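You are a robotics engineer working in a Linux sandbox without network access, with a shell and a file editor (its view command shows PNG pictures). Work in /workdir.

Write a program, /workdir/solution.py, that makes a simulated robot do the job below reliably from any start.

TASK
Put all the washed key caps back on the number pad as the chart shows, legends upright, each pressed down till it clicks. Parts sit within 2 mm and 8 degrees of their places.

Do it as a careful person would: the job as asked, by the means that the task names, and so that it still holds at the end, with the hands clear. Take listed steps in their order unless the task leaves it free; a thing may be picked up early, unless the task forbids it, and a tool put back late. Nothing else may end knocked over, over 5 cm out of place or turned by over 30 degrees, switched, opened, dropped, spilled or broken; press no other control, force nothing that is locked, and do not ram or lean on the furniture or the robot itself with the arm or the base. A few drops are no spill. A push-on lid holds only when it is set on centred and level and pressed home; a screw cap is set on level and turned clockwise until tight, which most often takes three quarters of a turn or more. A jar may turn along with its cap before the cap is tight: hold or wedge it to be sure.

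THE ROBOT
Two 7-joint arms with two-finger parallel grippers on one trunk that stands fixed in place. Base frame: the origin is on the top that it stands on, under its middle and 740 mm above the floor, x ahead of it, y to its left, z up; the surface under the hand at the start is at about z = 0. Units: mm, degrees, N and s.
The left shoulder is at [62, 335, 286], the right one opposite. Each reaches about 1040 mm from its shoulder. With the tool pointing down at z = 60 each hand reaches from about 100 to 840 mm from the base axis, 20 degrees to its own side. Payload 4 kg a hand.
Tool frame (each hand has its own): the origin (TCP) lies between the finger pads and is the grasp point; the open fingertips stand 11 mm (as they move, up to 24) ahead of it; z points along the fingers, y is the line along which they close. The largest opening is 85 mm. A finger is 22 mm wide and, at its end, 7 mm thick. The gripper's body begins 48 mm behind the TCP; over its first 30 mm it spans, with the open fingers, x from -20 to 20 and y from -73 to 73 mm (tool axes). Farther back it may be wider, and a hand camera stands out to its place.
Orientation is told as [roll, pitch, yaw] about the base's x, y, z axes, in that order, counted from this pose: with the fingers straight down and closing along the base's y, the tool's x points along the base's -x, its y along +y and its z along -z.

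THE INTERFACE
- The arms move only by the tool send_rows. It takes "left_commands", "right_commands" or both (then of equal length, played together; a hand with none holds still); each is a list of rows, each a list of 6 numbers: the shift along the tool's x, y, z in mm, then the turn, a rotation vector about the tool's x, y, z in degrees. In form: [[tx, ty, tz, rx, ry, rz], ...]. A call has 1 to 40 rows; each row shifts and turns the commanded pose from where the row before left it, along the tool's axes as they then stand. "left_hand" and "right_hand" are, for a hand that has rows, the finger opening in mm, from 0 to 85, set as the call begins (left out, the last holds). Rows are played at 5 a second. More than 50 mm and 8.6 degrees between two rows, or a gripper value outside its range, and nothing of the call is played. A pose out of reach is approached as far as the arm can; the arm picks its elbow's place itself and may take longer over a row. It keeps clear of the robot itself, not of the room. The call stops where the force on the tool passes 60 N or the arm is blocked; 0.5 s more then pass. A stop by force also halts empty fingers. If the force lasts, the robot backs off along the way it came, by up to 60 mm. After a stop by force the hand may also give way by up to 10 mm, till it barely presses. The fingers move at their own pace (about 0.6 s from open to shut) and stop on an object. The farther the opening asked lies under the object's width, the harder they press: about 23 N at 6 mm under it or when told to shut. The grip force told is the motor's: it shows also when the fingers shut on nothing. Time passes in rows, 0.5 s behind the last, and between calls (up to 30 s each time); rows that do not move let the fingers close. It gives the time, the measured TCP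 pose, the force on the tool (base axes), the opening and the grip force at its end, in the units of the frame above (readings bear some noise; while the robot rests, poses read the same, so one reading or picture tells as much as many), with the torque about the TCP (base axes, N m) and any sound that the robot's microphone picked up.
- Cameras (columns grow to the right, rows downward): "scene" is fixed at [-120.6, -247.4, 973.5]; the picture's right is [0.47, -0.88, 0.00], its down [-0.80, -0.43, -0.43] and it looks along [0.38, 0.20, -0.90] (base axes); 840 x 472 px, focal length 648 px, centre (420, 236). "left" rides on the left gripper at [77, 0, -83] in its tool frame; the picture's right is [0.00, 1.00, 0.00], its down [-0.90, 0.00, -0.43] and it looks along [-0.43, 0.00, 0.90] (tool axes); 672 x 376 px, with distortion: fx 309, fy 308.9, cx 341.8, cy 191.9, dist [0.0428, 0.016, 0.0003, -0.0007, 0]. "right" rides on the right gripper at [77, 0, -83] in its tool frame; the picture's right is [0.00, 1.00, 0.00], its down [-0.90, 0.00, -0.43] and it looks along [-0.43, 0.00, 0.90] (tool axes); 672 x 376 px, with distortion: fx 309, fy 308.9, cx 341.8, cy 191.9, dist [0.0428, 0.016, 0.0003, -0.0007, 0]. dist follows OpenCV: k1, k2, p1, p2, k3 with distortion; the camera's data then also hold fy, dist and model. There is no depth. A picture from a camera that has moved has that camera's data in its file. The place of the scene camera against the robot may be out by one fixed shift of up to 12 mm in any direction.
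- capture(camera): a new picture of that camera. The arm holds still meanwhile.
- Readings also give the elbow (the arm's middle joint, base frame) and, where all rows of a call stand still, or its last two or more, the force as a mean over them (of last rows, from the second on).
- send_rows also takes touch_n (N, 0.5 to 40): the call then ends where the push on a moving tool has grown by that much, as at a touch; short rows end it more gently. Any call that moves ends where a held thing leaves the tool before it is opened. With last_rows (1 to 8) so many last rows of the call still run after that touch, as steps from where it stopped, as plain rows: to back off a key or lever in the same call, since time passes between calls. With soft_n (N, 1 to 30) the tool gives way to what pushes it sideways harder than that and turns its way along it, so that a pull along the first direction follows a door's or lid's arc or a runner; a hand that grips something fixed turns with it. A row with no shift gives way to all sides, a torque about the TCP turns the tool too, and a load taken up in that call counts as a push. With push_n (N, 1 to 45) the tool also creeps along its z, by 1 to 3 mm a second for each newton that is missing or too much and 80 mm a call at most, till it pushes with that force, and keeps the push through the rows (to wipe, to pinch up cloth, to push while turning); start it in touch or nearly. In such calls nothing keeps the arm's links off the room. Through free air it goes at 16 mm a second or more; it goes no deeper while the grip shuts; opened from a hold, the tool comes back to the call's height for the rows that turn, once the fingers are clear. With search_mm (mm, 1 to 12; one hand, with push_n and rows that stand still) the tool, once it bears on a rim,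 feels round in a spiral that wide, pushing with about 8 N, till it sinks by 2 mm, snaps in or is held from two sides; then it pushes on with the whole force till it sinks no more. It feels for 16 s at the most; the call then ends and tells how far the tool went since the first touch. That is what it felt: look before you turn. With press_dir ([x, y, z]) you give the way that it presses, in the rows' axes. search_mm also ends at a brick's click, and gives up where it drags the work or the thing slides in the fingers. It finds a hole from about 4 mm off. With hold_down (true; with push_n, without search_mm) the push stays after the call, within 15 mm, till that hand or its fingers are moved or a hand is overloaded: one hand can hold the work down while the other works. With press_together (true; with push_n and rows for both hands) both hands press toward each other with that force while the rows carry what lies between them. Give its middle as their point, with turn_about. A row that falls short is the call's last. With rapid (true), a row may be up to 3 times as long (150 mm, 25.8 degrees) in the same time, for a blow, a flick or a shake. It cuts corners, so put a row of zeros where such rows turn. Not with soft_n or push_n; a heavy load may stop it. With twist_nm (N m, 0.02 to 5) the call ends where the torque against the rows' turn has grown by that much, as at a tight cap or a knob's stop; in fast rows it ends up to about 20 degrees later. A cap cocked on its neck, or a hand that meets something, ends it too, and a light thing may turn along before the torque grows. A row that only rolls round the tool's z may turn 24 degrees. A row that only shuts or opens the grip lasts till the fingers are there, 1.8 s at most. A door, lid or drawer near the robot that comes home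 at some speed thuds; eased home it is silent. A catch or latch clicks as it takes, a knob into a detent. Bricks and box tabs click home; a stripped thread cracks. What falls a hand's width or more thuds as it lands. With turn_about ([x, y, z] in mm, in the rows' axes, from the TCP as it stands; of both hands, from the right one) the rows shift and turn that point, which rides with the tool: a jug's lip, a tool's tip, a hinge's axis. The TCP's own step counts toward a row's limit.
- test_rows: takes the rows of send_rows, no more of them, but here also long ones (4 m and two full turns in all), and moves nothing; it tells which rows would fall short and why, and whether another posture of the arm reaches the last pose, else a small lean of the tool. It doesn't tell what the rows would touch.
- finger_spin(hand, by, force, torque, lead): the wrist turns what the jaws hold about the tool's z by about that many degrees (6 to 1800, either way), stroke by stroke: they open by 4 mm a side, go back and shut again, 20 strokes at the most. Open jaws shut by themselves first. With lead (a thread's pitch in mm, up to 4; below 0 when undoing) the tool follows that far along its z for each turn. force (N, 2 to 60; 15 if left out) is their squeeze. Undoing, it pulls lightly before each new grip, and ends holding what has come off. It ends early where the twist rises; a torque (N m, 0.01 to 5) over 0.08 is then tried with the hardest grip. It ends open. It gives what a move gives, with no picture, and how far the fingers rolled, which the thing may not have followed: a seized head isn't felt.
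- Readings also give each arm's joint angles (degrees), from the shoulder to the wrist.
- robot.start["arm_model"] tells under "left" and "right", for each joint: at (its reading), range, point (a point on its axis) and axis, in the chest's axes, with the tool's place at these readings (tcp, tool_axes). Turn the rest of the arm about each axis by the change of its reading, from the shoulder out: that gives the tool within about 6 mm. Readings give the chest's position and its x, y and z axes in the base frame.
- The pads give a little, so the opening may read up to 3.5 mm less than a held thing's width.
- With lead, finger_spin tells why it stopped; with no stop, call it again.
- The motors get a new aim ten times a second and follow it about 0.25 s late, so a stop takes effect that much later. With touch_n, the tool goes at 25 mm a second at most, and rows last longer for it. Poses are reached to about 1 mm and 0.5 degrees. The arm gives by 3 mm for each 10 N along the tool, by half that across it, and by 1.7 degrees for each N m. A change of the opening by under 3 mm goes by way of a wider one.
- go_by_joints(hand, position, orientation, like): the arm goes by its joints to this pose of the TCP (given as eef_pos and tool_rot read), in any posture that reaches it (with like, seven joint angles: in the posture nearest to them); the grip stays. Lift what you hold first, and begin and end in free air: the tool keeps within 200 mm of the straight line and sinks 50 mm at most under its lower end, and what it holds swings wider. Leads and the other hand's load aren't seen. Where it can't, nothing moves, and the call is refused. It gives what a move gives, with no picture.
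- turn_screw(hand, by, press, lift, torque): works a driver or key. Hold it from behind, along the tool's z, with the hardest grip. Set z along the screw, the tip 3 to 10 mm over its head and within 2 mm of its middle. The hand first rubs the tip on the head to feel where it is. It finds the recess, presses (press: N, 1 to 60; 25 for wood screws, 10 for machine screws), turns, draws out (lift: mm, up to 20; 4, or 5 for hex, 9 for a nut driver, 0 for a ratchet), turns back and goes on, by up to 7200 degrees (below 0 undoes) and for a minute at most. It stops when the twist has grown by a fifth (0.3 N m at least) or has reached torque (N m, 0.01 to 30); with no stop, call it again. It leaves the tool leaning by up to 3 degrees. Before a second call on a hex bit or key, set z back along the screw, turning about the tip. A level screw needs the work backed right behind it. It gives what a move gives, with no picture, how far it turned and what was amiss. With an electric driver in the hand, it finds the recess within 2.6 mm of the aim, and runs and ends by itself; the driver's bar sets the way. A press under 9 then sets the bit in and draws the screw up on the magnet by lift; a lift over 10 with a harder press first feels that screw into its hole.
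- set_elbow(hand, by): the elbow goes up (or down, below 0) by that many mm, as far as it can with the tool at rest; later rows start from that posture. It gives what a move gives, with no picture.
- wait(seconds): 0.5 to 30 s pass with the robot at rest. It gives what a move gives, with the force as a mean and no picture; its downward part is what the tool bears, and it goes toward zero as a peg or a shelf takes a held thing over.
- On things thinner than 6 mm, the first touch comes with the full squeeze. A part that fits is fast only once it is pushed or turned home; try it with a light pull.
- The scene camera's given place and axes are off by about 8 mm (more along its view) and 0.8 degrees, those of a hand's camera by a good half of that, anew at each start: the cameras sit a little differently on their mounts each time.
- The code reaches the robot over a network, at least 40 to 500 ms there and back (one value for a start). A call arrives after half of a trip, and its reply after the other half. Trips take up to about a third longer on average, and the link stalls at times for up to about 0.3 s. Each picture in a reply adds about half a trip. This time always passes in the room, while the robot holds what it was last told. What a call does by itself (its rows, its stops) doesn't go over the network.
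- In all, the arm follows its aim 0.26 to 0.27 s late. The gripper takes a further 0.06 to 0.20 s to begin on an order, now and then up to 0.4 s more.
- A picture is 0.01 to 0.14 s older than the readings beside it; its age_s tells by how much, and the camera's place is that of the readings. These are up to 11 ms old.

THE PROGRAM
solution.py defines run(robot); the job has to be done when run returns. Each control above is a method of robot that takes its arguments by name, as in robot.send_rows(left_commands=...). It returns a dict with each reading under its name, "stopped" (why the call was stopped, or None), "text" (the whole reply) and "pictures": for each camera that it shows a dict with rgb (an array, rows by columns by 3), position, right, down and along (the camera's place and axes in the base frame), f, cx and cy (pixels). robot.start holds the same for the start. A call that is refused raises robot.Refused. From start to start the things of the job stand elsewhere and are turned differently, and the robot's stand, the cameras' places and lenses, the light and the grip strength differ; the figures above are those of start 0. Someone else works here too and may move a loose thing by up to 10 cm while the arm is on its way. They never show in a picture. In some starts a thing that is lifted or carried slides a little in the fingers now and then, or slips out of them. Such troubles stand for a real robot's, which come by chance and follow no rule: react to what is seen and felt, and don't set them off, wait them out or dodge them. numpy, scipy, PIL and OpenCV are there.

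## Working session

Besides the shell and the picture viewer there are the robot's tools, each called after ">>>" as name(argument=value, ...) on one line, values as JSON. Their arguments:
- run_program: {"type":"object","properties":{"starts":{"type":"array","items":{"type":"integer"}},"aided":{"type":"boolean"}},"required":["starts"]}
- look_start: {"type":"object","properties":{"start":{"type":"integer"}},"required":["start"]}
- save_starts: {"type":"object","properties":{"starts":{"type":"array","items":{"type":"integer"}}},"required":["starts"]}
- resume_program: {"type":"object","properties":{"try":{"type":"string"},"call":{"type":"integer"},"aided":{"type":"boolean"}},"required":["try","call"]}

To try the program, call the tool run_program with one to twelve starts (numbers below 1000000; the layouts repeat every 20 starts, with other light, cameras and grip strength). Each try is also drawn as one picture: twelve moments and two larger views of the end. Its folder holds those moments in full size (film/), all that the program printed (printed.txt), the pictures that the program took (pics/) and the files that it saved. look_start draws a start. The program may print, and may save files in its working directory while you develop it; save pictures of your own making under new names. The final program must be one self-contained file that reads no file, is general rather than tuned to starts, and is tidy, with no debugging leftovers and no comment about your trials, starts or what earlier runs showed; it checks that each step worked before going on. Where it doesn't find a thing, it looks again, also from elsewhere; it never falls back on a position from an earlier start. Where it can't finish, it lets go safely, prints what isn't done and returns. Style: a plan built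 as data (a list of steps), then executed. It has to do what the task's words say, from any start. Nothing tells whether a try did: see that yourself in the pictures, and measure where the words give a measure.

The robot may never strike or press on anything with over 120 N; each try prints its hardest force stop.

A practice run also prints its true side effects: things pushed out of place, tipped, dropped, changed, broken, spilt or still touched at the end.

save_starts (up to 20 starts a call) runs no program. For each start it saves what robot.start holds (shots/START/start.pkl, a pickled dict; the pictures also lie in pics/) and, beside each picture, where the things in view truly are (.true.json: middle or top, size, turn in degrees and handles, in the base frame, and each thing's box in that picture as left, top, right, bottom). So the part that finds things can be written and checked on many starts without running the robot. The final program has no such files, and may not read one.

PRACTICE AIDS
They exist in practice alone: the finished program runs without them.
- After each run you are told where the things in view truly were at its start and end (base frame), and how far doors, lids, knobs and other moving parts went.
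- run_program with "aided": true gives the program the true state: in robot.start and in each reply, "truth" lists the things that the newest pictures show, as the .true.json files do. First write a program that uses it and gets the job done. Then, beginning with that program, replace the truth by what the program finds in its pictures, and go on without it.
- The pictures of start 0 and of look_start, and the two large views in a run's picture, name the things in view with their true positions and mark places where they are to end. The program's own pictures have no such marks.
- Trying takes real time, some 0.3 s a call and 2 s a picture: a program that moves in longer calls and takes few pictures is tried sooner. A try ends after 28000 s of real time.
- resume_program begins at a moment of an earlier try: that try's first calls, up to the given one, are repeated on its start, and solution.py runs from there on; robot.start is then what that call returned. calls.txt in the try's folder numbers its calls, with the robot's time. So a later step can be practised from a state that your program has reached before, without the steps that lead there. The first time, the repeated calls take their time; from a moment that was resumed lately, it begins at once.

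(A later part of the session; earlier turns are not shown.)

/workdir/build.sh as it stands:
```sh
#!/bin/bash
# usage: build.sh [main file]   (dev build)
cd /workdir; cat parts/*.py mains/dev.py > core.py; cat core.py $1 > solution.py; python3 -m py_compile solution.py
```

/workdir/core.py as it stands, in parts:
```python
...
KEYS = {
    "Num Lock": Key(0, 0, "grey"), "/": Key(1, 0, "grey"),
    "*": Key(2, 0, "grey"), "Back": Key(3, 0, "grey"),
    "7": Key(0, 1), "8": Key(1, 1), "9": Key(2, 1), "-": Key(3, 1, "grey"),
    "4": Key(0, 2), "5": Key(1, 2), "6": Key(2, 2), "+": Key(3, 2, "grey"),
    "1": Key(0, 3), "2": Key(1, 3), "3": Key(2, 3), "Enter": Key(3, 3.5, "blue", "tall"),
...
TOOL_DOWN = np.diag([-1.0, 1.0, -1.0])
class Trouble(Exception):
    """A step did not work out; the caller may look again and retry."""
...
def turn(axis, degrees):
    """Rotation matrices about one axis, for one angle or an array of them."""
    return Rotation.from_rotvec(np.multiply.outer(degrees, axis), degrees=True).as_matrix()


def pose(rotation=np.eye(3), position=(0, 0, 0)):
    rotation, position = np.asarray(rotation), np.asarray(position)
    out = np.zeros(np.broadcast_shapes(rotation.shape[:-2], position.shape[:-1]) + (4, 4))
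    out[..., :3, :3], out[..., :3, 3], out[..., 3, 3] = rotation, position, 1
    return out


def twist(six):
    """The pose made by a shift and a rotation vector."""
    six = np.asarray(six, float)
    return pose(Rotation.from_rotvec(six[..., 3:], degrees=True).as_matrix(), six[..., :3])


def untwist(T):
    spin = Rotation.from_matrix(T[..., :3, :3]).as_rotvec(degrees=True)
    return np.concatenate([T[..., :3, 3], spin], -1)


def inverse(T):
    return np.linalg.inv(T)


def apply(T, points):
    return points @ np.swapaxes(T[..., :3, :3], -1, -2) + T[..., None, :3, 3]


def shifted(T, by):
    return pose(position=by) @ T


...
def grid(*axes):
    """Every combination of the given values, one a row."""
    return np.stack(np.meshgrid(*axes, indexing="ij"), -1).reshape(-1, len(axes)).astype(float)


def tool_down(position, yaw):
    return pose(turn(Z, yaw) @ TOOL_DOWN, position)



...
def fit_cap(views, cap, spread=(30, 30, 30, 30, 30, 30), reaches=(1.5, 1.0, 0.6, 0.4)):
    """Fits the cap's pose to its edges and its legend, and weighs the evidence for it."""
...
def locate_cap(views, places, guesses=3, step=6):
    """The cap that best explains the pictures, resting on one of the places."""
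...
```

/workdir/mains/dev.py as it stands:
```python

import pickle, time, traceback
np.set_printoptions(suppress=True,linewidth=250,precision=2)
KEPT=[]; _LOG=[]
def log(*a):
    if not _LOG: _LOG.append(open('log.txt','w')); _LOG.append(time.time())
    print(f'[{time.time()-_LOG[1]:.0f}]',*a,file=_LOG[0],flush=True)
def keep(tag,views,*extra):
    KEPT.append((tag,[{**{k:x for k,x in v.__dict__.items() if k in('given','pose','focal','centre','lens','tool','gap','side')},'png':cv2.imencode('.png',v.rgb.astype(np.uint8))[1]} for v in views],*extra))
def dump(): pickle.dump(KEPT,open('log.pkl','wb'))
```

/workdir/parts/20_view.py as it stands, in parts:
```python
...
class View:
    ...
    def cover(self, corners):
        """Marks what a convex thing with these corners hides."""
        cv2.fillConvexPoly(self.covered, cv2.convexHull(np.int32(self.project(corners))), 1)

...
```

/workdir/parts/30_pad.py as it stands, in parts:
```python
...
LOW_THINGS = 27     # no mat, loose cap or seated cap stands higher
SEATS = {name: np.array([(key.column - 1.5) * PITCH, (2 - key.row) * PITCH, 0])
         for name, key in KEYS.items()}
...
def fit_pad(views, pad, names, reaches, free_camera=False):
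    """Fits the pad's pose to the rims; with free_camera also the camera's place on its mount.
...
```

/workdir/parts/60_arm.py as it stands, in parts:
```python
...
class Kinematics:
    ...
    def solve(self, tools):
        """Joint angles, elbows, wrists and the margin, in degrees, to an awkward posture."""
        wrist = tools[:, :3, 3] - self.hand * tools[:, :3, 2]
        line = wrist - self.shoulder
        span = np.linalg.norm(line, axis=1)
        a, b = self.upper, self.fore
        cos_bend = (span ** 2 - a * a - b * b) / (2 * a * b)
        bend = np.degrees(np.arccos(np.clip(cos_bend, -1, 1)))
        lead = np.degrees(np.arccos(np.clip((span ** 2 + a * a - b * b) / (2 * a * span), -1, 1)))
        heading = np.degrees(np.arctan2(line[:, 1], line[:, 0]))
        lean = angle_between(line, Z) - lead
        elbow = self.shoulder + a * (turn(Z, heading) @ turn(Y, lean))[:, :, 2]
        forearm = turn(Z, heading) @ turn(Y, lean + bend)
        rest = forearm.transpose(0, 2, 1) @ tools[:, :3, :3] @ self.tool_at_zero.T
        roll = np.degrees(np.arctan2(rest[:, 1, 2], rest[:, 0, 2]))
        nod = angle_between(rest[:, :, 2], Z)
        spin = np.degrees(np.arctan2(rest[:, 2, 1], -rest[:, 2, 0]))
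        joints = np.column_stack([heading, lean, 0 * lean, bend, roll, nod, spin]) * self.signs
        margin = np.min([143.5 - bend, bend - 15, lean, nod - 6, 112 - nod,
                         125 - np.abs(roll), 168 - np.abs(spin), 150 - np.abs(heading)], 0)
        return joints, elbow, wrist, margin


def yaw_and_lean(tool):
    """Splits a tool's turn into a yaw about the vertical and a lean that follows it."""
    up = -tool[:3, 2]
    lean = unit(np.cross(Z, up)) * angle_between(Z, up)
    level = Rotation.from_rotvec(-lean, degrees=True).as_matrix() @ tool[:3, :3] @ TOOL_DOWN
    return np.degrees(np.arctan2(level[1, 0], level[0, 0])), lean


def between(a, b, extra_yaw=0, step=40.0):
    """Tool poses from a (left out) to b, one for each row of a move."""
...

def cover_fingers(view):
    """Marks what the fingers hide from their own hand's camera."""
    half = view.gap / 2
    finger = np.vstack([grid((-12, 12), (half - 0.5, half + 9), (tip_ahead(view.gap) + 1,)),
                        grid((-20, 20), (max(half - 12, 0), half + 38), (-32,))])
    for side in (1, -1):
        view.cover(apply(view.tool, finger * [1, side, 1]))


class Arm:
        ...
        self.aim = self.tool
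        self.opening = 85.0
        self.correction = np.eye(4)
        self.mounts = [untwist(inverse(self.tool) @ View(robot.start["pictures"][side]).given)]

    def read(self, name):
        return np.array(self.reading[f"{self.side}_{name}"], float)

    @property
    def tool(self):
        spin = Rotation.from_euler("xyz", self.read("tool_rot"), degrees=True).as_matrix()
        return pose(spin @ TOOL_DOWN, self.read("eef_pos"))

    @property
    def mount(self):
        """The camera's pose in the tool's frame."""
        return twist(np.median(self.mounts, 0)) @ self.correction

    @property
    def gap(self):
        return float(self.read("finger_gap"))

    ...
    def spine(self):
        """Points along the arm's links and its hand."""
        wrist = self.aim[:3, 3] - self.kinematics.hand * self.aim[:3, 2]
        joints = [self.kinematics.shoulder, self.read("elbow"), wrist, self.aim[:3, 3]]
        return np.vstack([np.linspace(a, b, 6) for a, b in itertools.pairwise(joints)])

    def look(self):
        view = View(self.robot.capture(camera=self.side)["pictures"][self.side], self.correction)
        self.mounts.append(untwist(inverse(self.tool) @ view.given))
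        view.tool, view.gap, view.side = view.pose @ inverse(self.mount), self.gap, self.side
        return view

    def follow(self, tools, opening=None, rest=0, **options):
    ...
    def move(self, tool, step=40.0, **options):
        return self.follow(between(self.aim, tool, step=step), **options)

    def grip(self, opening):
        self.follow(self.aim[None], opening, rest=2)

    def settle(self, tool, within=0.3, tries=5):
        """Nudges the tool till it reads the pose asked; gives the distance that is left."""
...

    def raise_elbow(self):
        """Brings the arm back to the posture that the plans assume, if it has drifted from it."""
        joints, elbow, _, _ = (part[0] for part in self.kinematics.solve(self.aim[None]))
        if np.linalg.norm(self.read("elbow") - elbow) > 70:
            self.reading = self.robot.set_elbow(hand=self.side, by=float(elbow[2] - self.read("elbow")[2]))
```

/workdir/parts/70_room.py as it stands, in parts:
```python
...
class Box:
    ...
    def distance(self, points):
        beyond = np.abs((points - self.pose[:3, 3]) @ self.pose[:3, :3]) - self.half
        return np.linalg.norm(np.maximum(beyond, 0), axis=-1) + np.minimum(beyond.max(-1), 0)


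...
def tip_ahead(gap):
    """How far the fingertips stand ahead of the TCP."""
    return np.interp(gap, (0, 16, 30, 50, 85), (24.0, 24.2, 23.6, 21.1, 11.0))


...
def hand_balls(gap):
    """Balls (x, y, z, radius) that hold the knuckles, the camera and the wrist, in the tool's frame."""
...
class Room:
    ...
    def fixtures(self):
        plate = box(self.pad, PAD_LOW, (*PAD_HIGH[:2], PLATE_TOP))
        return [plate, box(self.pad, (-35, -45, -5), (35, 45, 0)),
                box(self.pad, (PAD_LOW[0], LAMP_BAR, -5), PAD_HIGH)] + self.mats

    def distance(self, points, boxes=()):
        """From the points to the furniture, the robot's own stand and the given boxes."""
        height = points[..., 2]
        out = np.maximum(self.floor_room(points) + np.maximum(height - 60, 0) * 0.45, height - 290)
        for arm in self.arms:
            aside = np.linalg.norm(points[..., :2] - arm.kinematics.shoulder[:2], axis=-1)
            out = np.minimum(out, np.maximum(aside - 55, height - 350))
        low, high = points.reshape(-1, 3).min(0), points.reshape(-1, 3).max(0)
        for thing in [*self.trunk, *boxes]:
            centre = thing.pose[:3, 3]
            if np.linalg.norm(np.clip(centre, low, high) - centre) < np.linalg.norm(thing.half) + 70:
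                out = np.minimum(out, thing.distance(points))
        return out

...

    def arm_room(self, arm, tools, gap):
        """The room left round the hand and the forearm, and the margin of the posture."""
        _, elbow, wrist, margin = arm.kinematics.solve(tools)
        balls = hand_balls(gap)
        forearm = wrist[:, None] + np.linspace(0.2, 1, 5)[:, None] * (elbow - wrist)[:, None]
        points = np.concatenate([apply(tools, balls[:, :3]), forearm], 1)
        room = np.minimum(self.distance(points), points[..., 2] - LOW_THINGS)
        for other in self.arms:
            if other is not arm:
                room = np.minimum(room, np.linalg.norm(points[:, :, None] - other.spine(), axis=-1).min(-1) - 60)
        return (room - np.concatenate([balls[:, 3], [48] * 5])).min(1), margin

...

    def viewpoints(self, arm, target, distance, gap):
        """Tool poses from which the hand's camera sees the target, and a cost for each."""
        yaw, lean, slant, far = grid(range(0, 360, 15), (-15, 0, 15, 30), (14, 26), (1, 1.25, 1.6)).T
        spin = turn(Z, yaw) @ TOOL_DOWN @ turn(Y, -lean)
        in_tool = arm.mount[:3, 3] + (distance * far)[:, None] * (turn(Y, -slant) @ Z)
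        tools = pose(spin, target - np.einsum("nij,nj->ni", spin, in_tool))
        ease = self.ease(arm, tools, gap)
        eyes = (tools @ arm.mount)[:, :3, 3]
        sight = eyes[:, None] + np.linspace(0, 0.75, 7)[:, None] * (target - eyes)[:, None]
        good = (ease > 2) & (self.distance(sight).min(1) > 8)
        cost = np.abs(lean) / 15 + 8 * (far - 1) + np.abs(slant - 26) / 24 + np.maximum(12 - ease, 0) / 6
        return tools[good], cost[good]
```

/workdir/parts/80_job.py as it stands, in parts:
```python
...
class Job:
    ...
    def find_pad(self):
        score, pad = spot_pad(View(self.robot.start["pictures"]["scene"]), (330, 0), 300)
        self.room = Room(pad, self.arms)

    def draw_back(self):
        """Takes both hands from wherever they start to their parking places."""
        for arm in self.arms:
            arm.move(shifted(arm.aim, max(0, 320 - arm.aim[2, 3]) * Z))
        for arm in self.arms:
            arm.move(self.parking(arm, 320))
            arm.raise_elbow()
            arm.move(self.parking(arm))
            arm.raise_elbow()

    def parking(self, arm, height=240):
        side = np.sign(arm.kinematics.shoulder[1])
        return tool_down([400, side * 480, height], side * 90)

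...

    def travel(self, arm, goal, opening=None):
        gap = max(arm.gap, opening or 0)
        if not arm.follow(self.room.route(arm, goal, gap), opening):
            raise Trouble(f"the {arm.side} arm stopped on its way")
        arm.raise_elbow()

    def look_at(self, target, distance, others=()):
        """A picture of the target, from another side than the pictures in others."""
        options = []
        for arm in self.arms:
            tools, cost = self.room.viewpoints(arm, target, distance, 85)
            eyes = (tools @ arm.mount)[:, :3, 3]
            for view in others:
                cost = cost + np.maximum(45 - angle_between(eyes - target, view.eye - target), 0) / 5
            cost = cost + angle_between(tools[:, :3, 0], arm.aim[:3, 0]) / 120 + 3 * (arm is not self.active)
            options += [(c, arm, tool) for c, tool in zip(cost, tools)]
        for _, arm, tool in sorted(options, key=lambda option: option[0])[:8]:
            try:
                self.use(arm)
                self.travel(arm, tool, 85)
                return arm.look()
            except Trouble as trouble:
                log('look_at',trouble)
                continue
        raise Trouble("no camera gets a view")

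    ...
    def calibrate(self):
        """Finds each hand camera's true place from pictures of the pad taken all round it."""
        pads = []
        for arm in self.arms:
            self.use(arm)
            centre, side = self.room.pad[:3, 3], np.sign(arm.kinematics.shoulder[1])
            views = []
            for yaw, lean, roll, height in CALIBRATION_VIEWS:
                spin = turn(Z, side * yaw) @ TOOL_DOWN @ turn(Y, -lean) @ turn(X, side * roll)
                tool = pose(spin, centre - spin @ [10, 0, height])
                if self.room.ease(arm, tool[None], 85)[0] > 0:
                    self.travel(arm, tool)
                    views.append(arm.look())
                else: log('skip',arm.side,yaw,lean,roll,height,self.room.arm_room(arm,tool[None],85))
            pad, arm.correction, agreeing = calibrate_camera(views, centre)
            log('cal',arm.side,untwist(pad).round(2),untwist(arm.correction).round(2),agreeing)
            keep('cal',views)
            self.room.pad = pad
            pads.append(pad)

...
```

```bash
cd /workdir && awk '$1=="ok" && $(NF-3)==0 {s[$2]+=$(NF-1); q[$2]+=$(NF-1)^2; n[$2]++} END{for(k in s) print k,s[k]/n[k],sqrt(q[k]/n[k]-(s[k]/n[k])^2)}' t3.txt; python3 - <<'E'
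p='/workdir/parts/60_arm.py'; s=open(p).read()
s=s.replace('''        """Joint angles, elbows, wrists and the margin, in degrees, to an awkward posture."""''','''        """Joint angles, and the margin in degrees to an awkward posture."""''')
s=s.replace('''        elbow = self.shoulder + a * (turn(Z, heading) @ turn(Y, lean))[:, :, 2]
''','')
s=s.replace('''        return joints, elbow, wrist, margin
''','''        return joints, margin

    def place(self, joints):
        """Tool poses, elbows and wrists for rows of joint angles."""
        turns = [turn(axis, angles) for axis, angles in zip((Z, Y, Z, Y, Z, Y, Z), (joints * self.signs).T)]
        frames = list(itertools.accumulate(turns, np.matmul))
        elbow = self.shoulder + self.upper * frames[1][:, :, 2]
        wrist = elbow + self.fore * frames[3][:, :, 2]
        return pose(frames[6] @ self.tool_at_zero, wrist + self.hand * frames[6][:, :, 2]), elbow, wrist
''')
a=s.index('def yaw_and_lean'); b=s.index('def cover_fingers')
s=s[:a]+'''def between(a, b, step=40.0):
    """Tool poses on the straight way from a (left out) to b, one for each row of a move."""
    way = untwist(inverse(a) @ b)
    count = int(max(np.linalg.norm(way[:3]) / step, np.linalg.norm(way[3:]) / 7.5)) + 1
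    return a @ twist(np.linspace(0, way, count + 1)[1:])


'''+s[b:]
s=s.replace('''    @property
    def push(self):''','''    @property
    def joints(self):
        return self.read("joint angles")

    @property
    def push(self):''')
s=s.replace('''view.gap, view.side = view.pose @ inverse(self.mount), self.gap, self.side
''','''view.gap, view.side = view.pose @ inverse(self.mount), self.gap, self.side
        cover_fingers(view)
''')
s=s[:s.index('    def raise_elbow')]+'''    def swing(self, tool):
        """Goes by the joints to the pose, in the posture that the plans assume."""
        angles = Rotation.from_matrix(tool[:3, :3] @ TOOL_DOWN).as_euler("xyz", degrees=True)
        try:
            self.reading = self.robot.go_by_joints(
                hand=self.side, position=tool[:3, 3].tolist(), orientation=angles.tolist(),
                like=self.kinematics.solve(tool[None])[0][0].tolist())
        except self.robot.Refused as refusal:
            raise Trouble(f"the {self.side} arm can't go there ({refusal})") from None
        self.aim = self.tool if self.reading["stopped"] else tool
        if self.reading["stopped"]:
            raise Trouble(f"the {self.side} arm stopped on its way ({self.reading['stopped']})")
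'''
open(p,'w').write(s)
p='/workdir/parts/70_room.py'; s=open(p).read()
s=s.replace("np.maximum(height - 60, 0) * 0.45","np.maximum(height - 90, 0) * 0.5")
a=s.index('    def arm_room'); b=s.index('    def viewpoints')
s=s[:a]+'''    def arm_room(self, arm, joints, gap, tools=None, boxes=None):
        """The room left round the hand and the forearm; with no boxes, over all low things."""
        placed, elbow, wrist = arm.kinematics.place(joints)
        balls = hand_balls(gap)
        forearm = wrist[:, None] + np.linspace(0.2, 1, 5)[:, None] * (elbow - wrist)[:, None]
        points = np.concatenate([apply(placed if tools is None else tools, balls[:, :3]), forearm], 1)
        if boxes is None:
            room = np.minimum(self.distance(points), points[..., 2] - LOW_THINGS)
        else:
            room = np.minimum(self.distance(points, self.fixtures() + boxes), points[..., 2])
        for other in self.arms:
            if other is not arm:
                room = np.minimum(room, np.linalg.norm(points[:, :, None] - other.spine(), axis=-1).min(-1) - 60)
        return (room - np.concatenate([balls[:, 3], [48] * 5])).min(1)

    def air(self, arm, joints, gap):
        """For postures on the way: above 0 where the hand and what it holds are clear of everything."""
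        corners = grid((-14, 14), (-gap / 2 - 7, gap / 2 + 7), (tip_ahead(gap),))
        tips = apply(arm.kinematics.place(joints)[0], corners)
        return np.min([self.arm_room(arm, joints, gap) - 4, self.distance(tips).min(1) - 2,
                       tips[..., 2].min(1) - LOW_THINGS - 22], 0)

    def ease(self, arm, tools, gap):
        """For poses in free air: above 0 where the arm takes them readily."""
        joints, margin = arm.kinematics.solve(tools)
        return np.minimum(self.air(arm, joints, gap), margin)

    def route(self, arm, goal, gap):
        """Tool poses that lead to the goal through free air, when the arm goes by its joints."""
        start, end = arm.joints, arm.kinematics.solve(goal[None])[0][0]
        least = min(0, *self.air(arm, np.array([start, end]), gap)) - 1.5

        def free(a, b):
            count = int(np.abs((b - a) * [2, 2, 2, 2, 1, 1, 0.6]).max() / 5) + 3
            joints = np.linspace(a, b, count)
            tcp = arm.kinematics.place(joints)[0][:, :3, 3]
            astray = np.linalg.norm(tcp - np.linspace(tcp[0], tcp[-1], count), axis=1).max()
            sinks = min(tcp[0, 2], tcp[-1, 2]) - tcp[:, 2].min()
            return astray < 170 and sinks < 40 and self.air(arm, joints, gap).min() > least

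        if free(start, end):
            return [goal]
        ends = np.array([arm.aim[:3, 3], goal[:3, 3]])
        stops = np.vstack([self.pad[:3, 3] * [1, 1, 0] + grid((-60, 10, 70), range(-240, 241, 120), (110, 190, 280)),
                           ends + 50 * Z, ends + 120 * Z, np.mean(ends, 0) + 70 * Z])
        spins = [arm.aim[:3, :3], goal[:3, :3], *(turn(Z, np.arange(0, 360, 45)) @ TOOL_DOWN)]
        vias = pose(np.array(spins), stops[:, None]).reshape(-1, 4, 4)
        vias = vias[self.ease(arm, vias, gap) > 3]
        joints = arm.kinematics.solve(vias)[0]
        out, back = (np.linalg.norm((joints - there) * [2, 2, 2, 2, 1, 1, 0.4], axis=1) for there in (start, end))
        for i in np.argsort(out + back)[:120]:
            if free(start, joints[i]) and free(joints[i], end):
                return [vias[i], goal]
        firsts = [i for i in np.argsort(out)[:40] if free(start, joints[i])][:10]
        lasts = [i for i in np.argsort(back)[:40] if free(joints[i], end)][:10]
        for i, j in itertools.product(firsts, lasts):
            if free(joints[i], joints[j]):
                return [vias[i], vias[j], goal]
        raise Trouble(f"the {arm.side} arm finds no free way")

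'''+s[b:]
open(p,'w').write(s)
p='/workdir/parts/80_job.py'; s=open(p).read()
a=s.index('    def draw_back'); b=s.index('    def parking')
s=s[:a]+'''    def draw_back(self):
        """Takes both hands from wherever they start to their parking places."""
        for arm in self.arms:
            arm.move(shifted(arm.aim, max(0, 340 - arm.aim[2, 3]) * Z))
        for arm in sorted(self.arms, key=lambda arm: -arm.aim[1, 3] * arm.kinematics.shoulder[1]):
            self.travel(arm, self.parking(arm))

'''+s[b:]
s=s.replace("def parking(self, arm, height=240):","def parking(self, arm):").replace("side * 480, height]","side * 480, 300]")
a=s.index('    def travel'); b=s.index('    def look_at')
s=s[:a]+'''    def travel(self, arm, goal, opening=None):
        if opening is not None and opening != arm.opening:
            arm.grip(opening)
        for tool in self.room.route(arm, goal, arm.gap):
            arm.swing(tool)

'''+s[b:]
s=s.replace("height,self.room.arm_room(arm,tool[None],85))","height)")
open(p,'w').write(s)
p='/workdir/mains/dev.py'; s=open(p).read()
s+='''class Spy:
    def __init__(s,robot): s._r=robot; s.start=robot.start; s.Refused=robot.Refused; s.n=0
    def __getattr__(s,name):
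        f=getattr(s._r,name)
        def call(**k):
            t=time.time(); r=f(**k); s.n+=1; s.last=r
            if name!='capture':
                h=k.get('hand') or ('left' if 'left_commands' in k else 'right'); rows=k.get(h+'_commands')
                o={a:b for a,b in k.items() if a not in('hand','left_commands','right_commands','position','orientation','like')}
                txt=[l for l in r['text'].split('\\n') if not any(l.startswith(x) for x in('left_','right_','chest','clock'))]
                dj=f" dj {np.abs(np.array(r[h+'_joint angles'])-k['like']).max():.0f} dp {np.array(r[h+'_eef_pos'])-k['position']}" if 'like' in k else ''
                log(f"  #{s.n} {name[:4]} {h[0]} {len(rows) if rows else ''} {o or ''} t={r['clock']} {time.time()-t:.1f}s",np.array(r[h+'_eef_pos']),np.array(r[h+'_tool_rot']),'F',np.array(r[h+'_wrist_force']),'gap',r[h+'_finger_gap'],r['stopped'] or '',dj,'|'.join(txt)[:400])
            return r
        return call
'''
open(p,'w').write(s)
E
cat > mains/exp1.py <<'E'
NAMES=dict(lock='Num Lock',slash='/',star='*',back='Back',seven='7',eight='8',nine='9',minus='-',four='4',five='5',six='6',plus='+',one='1',two='2',three='3',enter='Enter',zero='0',point='Del')
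def run(robot):
    robot=Spy(robot)
    try:
        job=Job(robot); job.find_pad(); job.draw_back()
        arms=job.arms; job.arms=arms[1:]; job.calibrate(); arm=arms[1]; room=job.room; pad=room.pad
        truth={t['name']:t for t in robot.start['truth']}
        for t in robot.capture(camera='scene')['truth']: truth[t['name']]=t
        T=[t for t in truth.values() if t['name'].endswith('cap') and t['tilt']==0 and t['size'][0]==t['size'][1] and 130<t['centre'][0]<pad[0,3]-90 and t['centre'][1]>-160]
        T=[t for t in T if min(np.linalg.norm(np.subtract(t['centre'],u['centre'])) for u in truth.values() if u is not t)>38]
        log([t['name'] for t in T])
        for k,t in enumerate(T[:4]):
            views=[]
            for i in range(2): views.append(job.look_at(np.array(t['centre']),150,views))
            cap=locate_cap(views,grid(np.arange(-6,6.1),np.arange(-6,6.1),(0,))+[*t['centre'][:2],0]); log(t['name'],cap.name,untwist(cap.pose),cap.score)
            yaw=np.degrees(np.arctan2(cap.pose[1,0],cap.pose[0,0]))
            opts=[tool_down(cap.centre+[0,0,9+24.2-4.5],yaw+90*q) for q in range(4)]
            ease=room.ease(arm,np.array([shifted(o,45*Z) for o in opts]),28); q=int(ease.argmax()); log('ease',ease); g=opts[q]
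            job.travel(arm,shifted(g,45*Z),28); v=arm.look()
            c2=fit_cap([v],cap,(2,2,0.2,0.3,0.3,3)); log('hover fit',untwist(c2.pose),c2.score,c2.share); keep('hover',views+[v],cap.pose,c2.pose)
            g=tool_down(c2.centre+[0,0,9+24.2-4.5],np.degrees(np.arctan2(c2.pose[1,0],c2.pose[0,0]))+90*q)
            arm.move(shifted(g,8*Z)); arm.move(g,step=4,touch_n=4); arm.settle(g,0.5,2)
            arm.grip(0); held=inverse(arm.tool)@c2.pose; log('expected held',untwist(held))
            held[1,3]=0
            arm.move(shifted(g,50*Z))
            seat=pad@pose(position=SEATS[cap.name]+[0,0,9])   # stem end at the rim
            job.travel(arm,shifted(seat,25*Z)@inverse(held))
            v=arm.look(); v.covered[:]=0
            c3=fit_cap([v],replace(c2,pose=v.tool@held),(1.5,1.5,0.5,3,3,3)); held=inverse(v.tool)@c3.pose; log('held',untwist(held),c3.score,c3.share)
            c4=fit_cap([v],c3); log('held free',untwist(inverse(v.tool)@c4.pose))
            tool=seat@inverse(held)
            arm.move(shifted(tool,3*Z)); log('settle',arm.settle(shifted(tool,3*Z),0.25,6))
            v2=arm.look(); cover_fingers(v2); v2.cover(apply(v2.tool@held,cap.shape.corners))
            p2,_,ag=fit_pad([v2],pad,list(KEYS),(3,2,1.5)); log('pad now',untwist(inverse(pad)@p2),ag)
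            keep('held',[v,v2],c3.pose,v2.tool@held,pad)
            log('rim at tcp z',tool[2,3])
            if k%2==0:
                arm.move(shifted(tool,-9*Z),step=1.0,touch_n=6); log('depth',tool[2,3]-arm.tool[2,3],(arm.tool@held)[:3,3]-seat[:3,3])
                keep('in',[arm.look()],arm.tool@held)
                for n in (8,8):
                    arm.move(shifted(arm.tool,-6*Z),step=0.5,touch_n=n); log('depth',tool[2,3]-arm.tool[2,3],(arm.tool@held)[:3,3]-seat[:3,3])
                    if 'click' in arm.reading['text']: break
            else:
                arm.move(shifted(tool,-2.5*Z),step=1.0,touch_n=6); log('depth',tool[2,3]-arm.tool[2,3],(arm.tool@held)[:3,3]-seat[:3,3])
            keep('in',[arm.look()],arm.tool@held)
            arm.grip(24); keep('rel',[arm.look()],arm.tool@held)
            up=shifted(tool,8*Z); arm.move(up); arm.grip(0)
            for n in (2,5,8,8):
                arm.move(shifted(arm.tool,-25*Z),step=1.0,touch_n=n); log('press: top of cap above rim',arm.tool[2,3]-24-pad[2,3])
            arm.move(shifted(tool,40*Z),opening=85)
            views=[]
            for i in range(2): views.append(job.look_at(seat[:3,3],130,views))
            c5=locate_cap(views,grid(np.arange(-4,4.1),np.arange(-4,4.1),np.arange(4,16,2))+[*seat[:2,3],0]); log('seated',c5.name,untwist(inverse(seat)@c5.pose),c5.score); keep('seated',views,c5.pose)
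            log([u for u in robot.last['truth'] if u['name']==t['name']])
    except Exception: log(traceback.format_exc())
    dump()
E
./build.sh mains/exp1.py
```

```text
22 0.20625 0.567306
24 0.18125 0.515047
26 0.5375 0.761475
27 0.8 0.491354
29 0.816667 0.348409
33 0.406667 0.487807
36 0.386667 0.546341
```

>>> run_program(starts=[0,7], aided=true)

```text
start 0: the program ran to its end; ended at 281 s after 162 calls; force stops 0; side effects: np five is still touched; picture: runs/009_start0/film.png
truly, at the start (base frame, mm): lock key cap middle [105.0, 36.0, 9.0], turned 56.0 degrees; slash key cap middle [110.0, -136.0, 9.0], turned -129.0 degrees; star key cap middle [277.0, -408.0, 9.0], turned -177.0 degrees; back key cap middle [221.0, -13.0, 14.0], turned -24.0 degrees; seven key cap middle [404.0, -17.0, 9.0], turned 42.0 degrees; eight key cap middle [145.0, 41.0, 9.0], turned 7.0 degrees; nine key cap middle [137.0, -31.0, 9.0], turned -173.0 degrees; minus key cap middle [450.0, 84.0, 9.0], turned 89.0 degrees; four key cap middle [164.0, 6.0, 9.0], turned 3.0 degrees; five key cap middle [179.0, -136.0, 9.0], turned -144.0 degrees; six key cap middle [487.0, 106.0, 9.0], turned 156.0 degrees; plus key cap middle [314.0, -374.0, 9.0], turned -134.0 degrees; one key cap middle [405.0, -220.0, 9.0], turned -105.0 degrees; two key cap middle [186.0, -276.0, 9.0], turned 20.0 degrees; three key cap middle [195.0, -81.0, 9.0], turned -169.0 degrees; enter key cap middle [363.0, -404.0, 9.0], turned 96.0 degrees
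truly, at the end (base frame, mm): lock key cap middle [105.0, 36.0, 9.0], turned 56.0 degrees; slash key cap middle [110.0, -136.0, 9.0], turned -129.0 degrees; back key cap middle [221.0, -13.0, 14.0], turned -24.0 degrees; seven key cap middle [404.0, -17.0, 9.0], turned 42.0 degrees; minus key cap middle [450.0, 84.0, 9.0], turned 89.0 degrees; five key cap middle [179.0, -137.0, 59.0], turned -143.0 degrees; six key cap middle [487.0, 106.0, 9.0], turned 156.0 degrees; one key cap middle [405.0, -220.0, 9.0], turned -105.0 degrees; two key cap middle [186.0, -276.0, 9.0], turned 20.0 degrees; three key cap middle [195.0, -81.0, 9.0], turned -169.0 degrees; zero key cap middle [409.0, -161.0, 9.0], turned 13.0 degrees; point key cap middle [164.0, 145.0, 9.0], turned -134.0 degrees; number pad middle [304.0, -109.0, 9.0], turned -90.0 degrees; key drying rack middle [296.0, -270.0, 7.0], turned -90.0 degrees; key drying rack middle [296.0, 50.0, 7.0], turned -90.0 degrees; new teal drum middle [338.0, 340.0, 26.0], turned -90.0 degrees

start 7: the program ran to its end; ended at 307 s after 168 calls; force stops 0; side effects: none; picture: runs/009_start7/film.png
truly, at the start (base frame, mm): lock key cap middle [167.0, 103.0, 9.0], turned -32.0 degrees; slash key cap middle [128.0, -212.0, 9.0], turned 60.0 degrees; star key cap middle [95.0, -108.0, 9.0], turned -100.0 degrees; back key cap middle [397.0, 119.0, 9.0], turned 153.0 degrees; seven key cap middle [138.0, 31.0, 9.0], turned 99.0 degrees; eight key cap middle [157.0, 148.0, 9.0], turned 106.0 degrees; nine key cap middle [403.0, -69.0, 9.0], turned -179.0 degrees; minus key cap middle [175.0, 59.0, 9.0], turned -87.0 degrees; five key cap middle [237.0, -84.0, 9.0], turned 119.0 degrees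; six key cap middle [163.0, -26.0, 9.0], turned -70.0 degrees; plus key cap middle [406.0, -184.0, 9.0], turned 12.0 degrees; one key cap middle [355.0, -330.0, 9.0], turned 126.0 degrees; two key cap middle [406.0, 1.0, 9.0], turned 113.0 degrees; three key cap middle [186.0, -253.0, 9.0], turned 161.0 degrees; enter key cap middle [385.0, -236.0, 9.0], turned -125.0 degrees; zero key cap middle [357.0, 239.0, 9.0], turned 80.0 degrees
truly, at the end (base frame, mm): lock key cap middle [338.0, 23.0, 17.0], turned -90.0 degrees; slash key cap middle [128.0, -212.0, 9.0], turned 60.0 degrees; star key cap middle [95.0, -108.0, 9.0], turned -100.0 degrees; back key cap middle [397.0, 119.0, 9.0], turned 153.0 degrees; seven key cap middle [319.0, 23.0, 17.0], turned -89.0 degrees; eight key cap middle [319.0, 3.0, 17.0], turned -89.0 degrees; nine key cap middle [403.0, -69.0, 9.0], turned -179.0 degrees; minus key cap middle [320.0, -31.0, 20.0], turned -89.0 degrees; four key cap middle [90.0, -45.0, 9.0], turned 121.0 degrees; five key cap middle [237.0, -84.0, 9.0], turned 119.0 degrees; six key cap middle [163.0, -26.0, 9.0], turned -70.0 degrees; plus key cap middle [406.0, -184.0, 9.0], turned 12.0 degrees; one key cap middle [355.0, -330.0, 9.0], turned 126.0 degrees; two key cap middle [406.0, 1.0, 9.0], turned 113.0 degrees; three key cap middle [186.0, -253.0, 9.0], turned 161.0 degrees; enter key cap middle [385.0, -236.0, 9.0], turned -125.0 degrees
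```

```bash
cd /workdir && cut -c1-330 runs/009_start7/log.txt | sed -n '1,12p;28,75p'; echo; grep -v '  #' runs/009_start0/log.txt | cut -c1-200
```

```text
[0]   #1 send l 2  t=3.6 2.8s [423.1 178.8 340.7] [-0.1 -0.1  0.1] F [-0.2 -0.2 -0.2] gap 85.1   left joints allow a turn about the tool's z of: [30.0, -330.0]
[1]   #2 send r 1  t=4.5 0.6s [ 483.3 -248.6  340.3] [ 0.  -0.1  0. ] F [ 0.1  0.7 -0.2] gap 85.0   right joints allow a turn about the tool's z of: [350.0, -60.0]
[4]   #3 go_b r   t=8.5 3.3s [ 400.2 -479.6  300. ] [  0.    0.2 -90.1] F [0.3 0.4 0.2] gap 85.0   dj 1 dp [0.2 0.4 0. ] 
[6]   #4 go_b l   t=11.1 2.2s [399.2 480.3 299.5] [ 0.1  0.2 89.8] F [-1.2 -0.5  0.2] gap 85.1   dj 1 dp [-0.8  0.3 -0.5] 
[10]   #5 go_b r   t=14.5 3.9s [ 377.  -134.1  189.8] [ -0.3  -0.2 -20. ] F [ 0.1  0.7 -0.3] gap 85.0   dj 1 dp [ 0.  -0.1 -0.2] 
[12]   #6 go_b r   t=16.3 1.6s [316.1 -17.8 115. ] [ -0.3  -0.2 -20.1] F [ 0.   0.8 -0.8] gap 85.0   dj 1 dp [-0.3  -0.38 -0.5 ] 
[15]   #8 go_b r   t=20.1 2.5s [288.9  -7.4  88.2] [ -0.1 -21.7 -19.9] F [0.9 0.4 0.9] gap 85.0   dj 1 dp [-0.41  0.16 -0.58] 
[18]   #10 go_b r   t=23.2 1.7s [303.2 -23.2  75.1] [   0.     0.  -110.2] F [-0.1  0.2 -0.3] gap 85.0   dj 1 dp [-0.38  0.2  -0.4 ] 
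[20]   #12 go_b r   t=26.4 1.7s [315.1   9.   91.8] [  -0.1  -25.  -109.9] F [-0.7 -0.5  0.5] gap 85.0   dj 0 dp [-0.36 -0.25 -0.43] 
[26]   #14 go_b r   t=31.7 4.7s [298.  -10.7  75.5] [  0.    0.  159.9] F [-0.1 -0.1  0.7] gap 85.0   dj 1 dp [ 0.4  -0.12 -0.  ] 
[29]   #16 go_b r   t=35.3 2.2s [274.1  -1.8  82.7] [  0.1  20.  159.8] F [ 0.8  0.  -0.4] gap 85.0   dj 1 dp [0.03 0.21 0.14] 
[33]   #18 go_b r   t=40.7 2.5s [308.3 -30.1  89.2] [  0.  -20.   95.1] F [-0.3 -0.3  0.2] gap 85.0   dj 1 dp [-0.12  0.09 -0.2 ] 
[68]   #35 send r 1  t=74.0 0.6s [166.2 103.8  36.4] [   0.     0.  -121.6] F [-0.5  0.1  0.5] gap 27.6   right joints allow a turn about the tool's z of: [180.0, -250.0]
[69]   #36 send r 3 {'right_hand': 0.0} t=75.7 1.7s [166.2 103.9  36.3] [   0.     0.  -121.6] F [-0.6  0.3  0.3] gap 16.6   right joints allow a turn about the tool's z of: [180.0, -250.0]
[69] expected held [   0.22    0.93   27.93 -127.27 -127.21    1.01]
[71]   #37 send r 2  t=76.8 1.3s [165.9 102.6  87. ] [   0.     0.  -121.6] F [ 0.7 -0.4 -0.3] gap 16.6   right joints allow a turn about the tool's z of: [190.0, -250.0]
[75]   #38 go_b r   t=79.3 4.4s [338.1  19.1  76.8] [ -0.5  -0.4 179.8] F [-0.2  0.7  1.2] gap 16.6   dj 0 dp [ 0.2  -0.22 -0.46] 
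[77] held [ -0.76  -0.01  27.95 126.84 126.39  -2.21] 13.806079976495948 0.7101361365821701
[77] held free [ -0.51   0.79  27.44 127.02 120.95  -6.57]
[78]   #40 send r 1  t=80.8 1.3s [338.8  18.8  55.8] [ -1.4  -0.2 179.8] F [0.3 0.1 0. ] gap 16.6   right joints allow a turn about the tool's z of: [180.0, -280.0]
[79]   #41 send r 1  t=81.7 0.8s [338.9  18.8  55.5] [ -1.8  -0.5 179.8] F [-0.4  0.   0.6] gap 16.6   right joints allow a turn about the tool's z of: [180.0, -280.0]
[80]   #42 send r 1  t=82.6 0.9s [338.9  18.7  55.4] [ -1.8  -0.5 179.3] F [-1.   0.3  0.3] gap 16.6   right joints allow a turn about the tool's z of: [180.0, -280.0]
[80] settle 0.171672569319738
[81] pad now [-0.19 -0.17  0.    0.    0.   -0.1 ] [16]
[81] rim at tcp z 52.255686466491014
[84]   #44 send r 13 {'touch_n': 6} t=86.2 3.7s [339.1  18.7  45.2] [ -1.7  -0.4 179.2] F [ 0.1 -2.3  5.2] gap 16.6   right joints allow a turn about the tool's z of: [180.0, -280.0]
[84] depth 7.055686466491011 [ 0.27  0.03 -7.05]
[88]   #46 send r 9 {'touch_n': 8} t=88.5 2.4s [338.7  18.2  44.7] [ -1.7  -0.5 179.3] F [-0.2 -0.6 -0.5] gap 16.6 stopped in row 7 (right hand): the force on the tool changed by as much as was asked; the commanded pose now lies on the row's line, as far along as the tool got  right joints allow a turn about the tool's z of: [18
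[88] depth 7.555686466491011 [-0.18 -0.48 -7.55]
[91]   #47 send r 12 {'touch_n': 8} t=91.2 2.7s [338.7  18.9  44.1] [ -1.7  -0.5 179.3] F [ 0.3  0.2 -0.7] gap 16.6 stopped in row 10 (right hand): the force on the tool changed by as much as was asked; the commanded pose now lies on the row's line, as far along as the tool got  right joints allow a turn about the tool's z of: [
[91] depth 8.155686466491012 [-0.18  0.22 -8.15]
[93]   #49 send r 3 {'right_hand': 24.0} t=93.1 1.4s [338.7  18.9  44.2] [ -1.7  -0.5 179.3] F [-0.6 -0.1  0.1] gap 24.4   right joints allow a turn about the tool's z of: [180.0, -290.0]
[95]   #51 send r 1  t=94.3 0.7s [338.7  19.1  61.2] [ -1.8  -0.4 179.3] F [ 0.1 -0.6 -0.9] gap 24.4   right joints allow a turn about the tool's z of: [180.0, -280.0]
[96]   #52 send r 3 {'right_hand': 0.0} t=96.0 1.3s [338.7  19.1  61. ] [ -1.7  -0.5 179.3] F [-0.4  1.1  0.4] gap 0.0   right joints allow a turn about the tool's z of: [180.0, -280.0]
[98]   #53 send r 25 {'touch_n': 2} t=99.0 2.2s [339.   19.   50.1] [ -1.7  -0.5 179.3] F [ 1.4 -0.4  1.2] gap 0.0 stopped in row 12 (right hand): the force on the tool changed by as much as was asked; the commanded pose now lies on the row's line, as far along as the tool got  right joints allow a turn about the tool's z of: [1
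[98] press: top of cap above rim 10.77305055922942
[100]   #54 send r 25 {'touch_n': 5} t=100.6 1.8s [339.   18.9  50.1] [ -1.7  -0.5 179.3] F [ 0.  -0.1  0.2] gap 0.0 stopped in row 4 (right hand): the force on the tool changed by as much as was asked; the commanded pose now lies on the row's line, as far along as the tool got  right joints allow a turn about the tool's z of: [
[100] press: top of cap above rim 10.77305055922942
[102]   #55 send r 25 {'touch_n': 8} t=102.3 1.7s [339.   18.9  50.1] [ -1.7  -0.5 179.3] F [-0.4 -0.3  0.7] gap 0.0 stopped in row 5 (right hand): the force on the tool changed by as much as was asked; the commanded pose now lies on the row's line, as far along as the tool got  right joints allow a turn about the tool's z of: [
[102] press: top of cap above rim 10.77305055922942
[103]   #56 send r 25 {'touch_n': 8} t=104.1 1.8s [339.   18.9  50.1] [ -1.7  -0.5 179.3] F [-0.1 -0.2  0.8] gap 0.0 stopped in row 6 (right hand): the force on the tool changed by as much as was asked; the commanded pose now lies on the row's line, as far along as the tool got  right joints allow a turn about the tool's z of: [
[103] press: top of cap above rim 10.77305055922942
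[104]   #57 send r 2 {'right_hand': 85.0} t=105.3 0.9s [337.7  18.1  92.3] [ -1.7  -0.1 179.6] F [0.1 0.7 0.4] gap 84.8   right joints allow a turn about the tool's z of: [180.0, -280.0]
[105]   #58 go_b r   t=106.4 0.7s [329.4  15.3  80.8] [   0.1   -0.1 -179.9] F [ 0.5 -0.5 -0.4] gap 84.8   dj 1 dp [-0.28 -0.14 -0.54] 
[111]   #60 go_b r   t=114.4 5.2s [346.8  16.2  81. ] [  0.2  -0.2 -45.3] F [-0.7  0.4 -0.2] gap 84.8   dj 0 dp [ 0.2  -0.4  -0.34] 
[114] seated Num Lock [-0.9  -0.46 -7.81 -0.71 -0.13 -0.43] 30.60645821762457
[114] [{'name': 'lock key cap', 'centre': [338.0, 20.0, 17.0], 'size': [18.0, 18.0, 18.0], 'yaw': -90.0, 'tilt': 0, 'foot_top_z': [8.0, 26.0]}]
[116]   #62 go_b r   t=118.8 2.1s [171.6   3.1  65.3] [  0.1   0.2 -44.8] F [-0.5  0.2 -0.5] gap 84.8   dj 1 dp [ 0.17 -0.24 -0.21] 
[119]   #64 go_b r   t=122.1 1.7s [239.9 111.5 110. ] [ -0.1   0.  -90. ] F [0.  0.5 0.3] gap 84.8   dj 1 dp [0.2  0.43 0.  ] 
[120]   #65 go_b r   t=124.9 1.6s [133.8  21.8  79.6] [  -0.1  -29.9 -134.8] F [-0.1  0.1  0. ] gap 84.8   dj 1 dp [-0.5   0.06  0.06] 
[124] seven key cap 7 [137.67  32.03   8.33   0.65  -0.38  98.87] 27.331207768596467
[124] ease [ 8.86  9.34  8.92 -6.33]
[126]   #67 send r 3 {'right_hand': 28.0} t=129.7 2.5s [133.9  21.9  79.6] [  -0.1  -29.9 -134.8] F [ 0.1 -0.7  0.2] gap 28.2   right joints allow a turn about the tool's z of: [190.0, -270.0]
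[128]   #68 go_b r   t=131.6 1.5s [240.4 111.  110.5] [   0.1   -0.2 -135.1] F [-0.9  0.3 -0.2] gap 28.2   dj 1 dp [ 0.7  -0.07  0.5 ] 
[130]   #69 go_b r   t=134.8 2.0s [137.2  32.1  82.5] [   0.     0.2 -170.9] F [-0.4 -0.1 -0.5] gap 28.2   dj 0 dp [-0.47  0.07  0.47] 
[131] hover fit [137.62  31.96   8.33   0.66  -0.36  97.98] 27.829711152987706 0.8471803273331167
[132]   #71 send r 1  t=136.8 1.1s [137.2  31.3  45.4] [   0.     0.2 -171.9] F [ 0.2  0.3 -0.3] gap 28.2   right joints allow a turn about the tool's z of: [150.0, -310.0]
[134]   #72 send r 3 {'touch_n': 4} t=138.1 1.5s [137.3  31.6  37. ] [   0.     0.2 -171.9] F [ 0.8 -1.5 -1. ] gap 28.2   right joints allow a turn about the tool's z of: [150.0, -310.0]
[135]   #73 send r 3 {'right_hand': 0.0} t=139.6 1.2s [137.3  31.6  37.1] [  -0.1    0.2 -171.9] F [-0.1  0.  -0.3] gap 16.3   right joints allow a turn about the tool's z of: [150.0, -310.0]
[135] expected held [   0.27   -0.27   28.77 -126.96  126.7     0.23]

[44] cal right [ 299.39 -110.35   15.21   -0.     -0.    -90.  ] [ 4.3  -1.76 -7.9   0.44  0.08 -0.07] [123, 108, 120, 120, 120, 135, 120, 120]
[49] ['eight key cap', 'nine key cap', 'four key cap', 'five key cap', 'three key cap', 'point key cap']
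[60] eight key cap 8 [144.08  40.06   8.5    0.06   0.06   7.13] 29.686261786639573
[60] ease [0.22 7.93 9.52 9.52]
[68] hover fit [144.15  40.24   8.5    0.04   0.07   8.21] 27.662753759146476 0.8234596849699917
[72] expected held [  -0.28    0.2    28.7  -127.23 -127.21    0.42]
[79] held [  0.51   0.82  28.77 127.32 124.45  -2.22] 18.255644440704025 0.751469504391664
[79] held free [  1.1    1.45  27.92 128.22 119.85  -5.74]
[85] settle 0.5278454200788162
[86] pad now [-0.24  0.11  0.    0.    0.   -0.  ] [41]
[86] rim at tcp z 52.98591412022988
[90] depth 6.285914120229876 [ 0.37 -0.01 -6.29]
[93] depth 7.58591412022988 [ 0.37 -0.06 -7.59]
[95] depth 7.58591412022988 [ 0.27 -0.06 -7.59]
[102] press: top of cap above rim 10.989277761082377
[104] press: top of cap above rim 10.889277761082376
[105] press: top of cap above rim 10.889277761082376
[107] press: top of cap above rim 10.889277761082376
[117] seated 8 [-0.56 -0.63 -7.38  0.48 -0.02 -1.  ] 32.06753232642761
[117] [{'name': 'eight key cap', 'centre': [318.0, -100.0, 17.0], 'size': [18.0, 18.0, 18.0], 'yaw': -91.0, 'tilt': 0, 'foot_top_z': [8.0, 26.0]}]
[127] nine key cap 9 [ 135.81  -31.31    8.35   -0.6     0.22 -172.82] 30.651836973368923
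[127] ease [ 9.36  9.36 -2.42  9.34]
[133] hover fit [ 135.74  -31.13    8.35   -0.55    0.19 -173.29] 23.873802948807167 0.734819042793335
[138] expected held [  -0.32    0.69   29.05 -127.45  126.59   -0.  ]
[149] held [  -0.47    0.44   29.21  126.5  -126.99    0.41] 17.849792276942747 0.800801003614673
[149] held free [   2.73    1.34   23.63  119.56 -128.57   10.48]
[156] settle 1.7932762242522877
[157] pad now [-0.26 -0.4   0.    0.    0.    0.13] [69]
[157] rim at tcp z 53.420423156804986
[159] depth 1.7204231568049835 [-0.07  0.91 -1.72]
[165] press: top of cap above rim 11.889277761082376
[167] press: top of cap above rim 11.889277761082376
[168] press: top of cap above rim 11.489277761082377
[171] press: top of cap above rim 10.789277761082374
[183] seated 9 [-0.43 -0.36 -7.94  0.71  0.76 -0.14] 32.33718810703971
[183] [{'name': 'nine key cap', 'centre': [319.0, -119.0, 17.0], 'size': [18.0, 18.0, 18.0], 'yaw': -91.0, 'tilt': 0, 'foot_top_z': [8.0, 26.0]}]
[195] four key cap 4 [163.76   5.43   8.28   0.48  -0.04   3.12] 29.936027650690583
[195] ease [9.29 8.31 9.29 9.29]
[202] hover fit [163.46   5.27   8.31   0.46  -0.06   2.58] 25.42244520134303 0.7640590187164674
[206] expected held [  -0.18    0.06   28.79 -127.13 -126.94    0.25]
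[214] held [  0.35   0.24  28.6  128.45 125.01  -2.12] 19.5244326282305 0.825804015249916
[214] held free [  0.84   0.46  27.92 128.93 123.64  -3.39]
[222] settle 0.7636367338858421
[223] pad now [-0.14 -0.65  0.    0.    0.    0.14] [57]
[223] rim at tcp z 52.805297225159805
[227] depth 6.005297225159808 [-0.08  0.63 -6.  ]
[232] depth 7.305297225159805 [-0.18  0.68 -7.31]
[235] depth 7.505297225159808 [-0.08  0.78 -7.51]
[240] press: top of cap above rim 10.889277761082376
[241] press: top of cap above rim 10.789277761082374
[242] press: top of cap above rim 10.789277761082374
[243] press: top of cap above rim 10.789277761082374
[250] seated 4 [-0.63 -0.62 -7.52 -0.16  0.61 -1.33] 32.5154314889177
[250] [{'name': 'four key cap', 'centre': [299.0, -81.0, 17.0], 'size': [18.0, 18.0, 18.0], 'yaw': -91.0, 'tilt': 0, 'foot_top_z': [8.0, 26.0]}]
[265] five key cap 5 [ 178.44 -136.29    8.68    0.13    0.35 -144.34] 29.076471347329218
[265] ease [-0.18 -0.18 -0.18 -0.18]
[273] hover fit [ 178.68 -136.4     8.65    0.08    0.35 -142.27] 28.033012393169763 0.8537538402335194
[279] expected held [  -0.16    0.01   29.15   -0.05 -179.86   -0.37]
[280] Traceback (most recent call last):
  File "solution.py", line 1126, in run
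    job.travel(arm,shifted(seat,25*Z)@inverse(held))
    ~~~~~~~~~~^^^^^^^^^^^^^^^^^^^^^^^^^^^^^^^^^^^^^^
  File "solution.py", line 973, in travel
    arm.swing(tool)
    ~~~~~~~~~^^^^^^
  File "solution.py", line 767, in swing
    raise Trouble(f"the {self.side} arm can't go there ({refusal})") from None
<run_path>.Trouble: the right arm can't go there (it found no way there; nothing moved)
```

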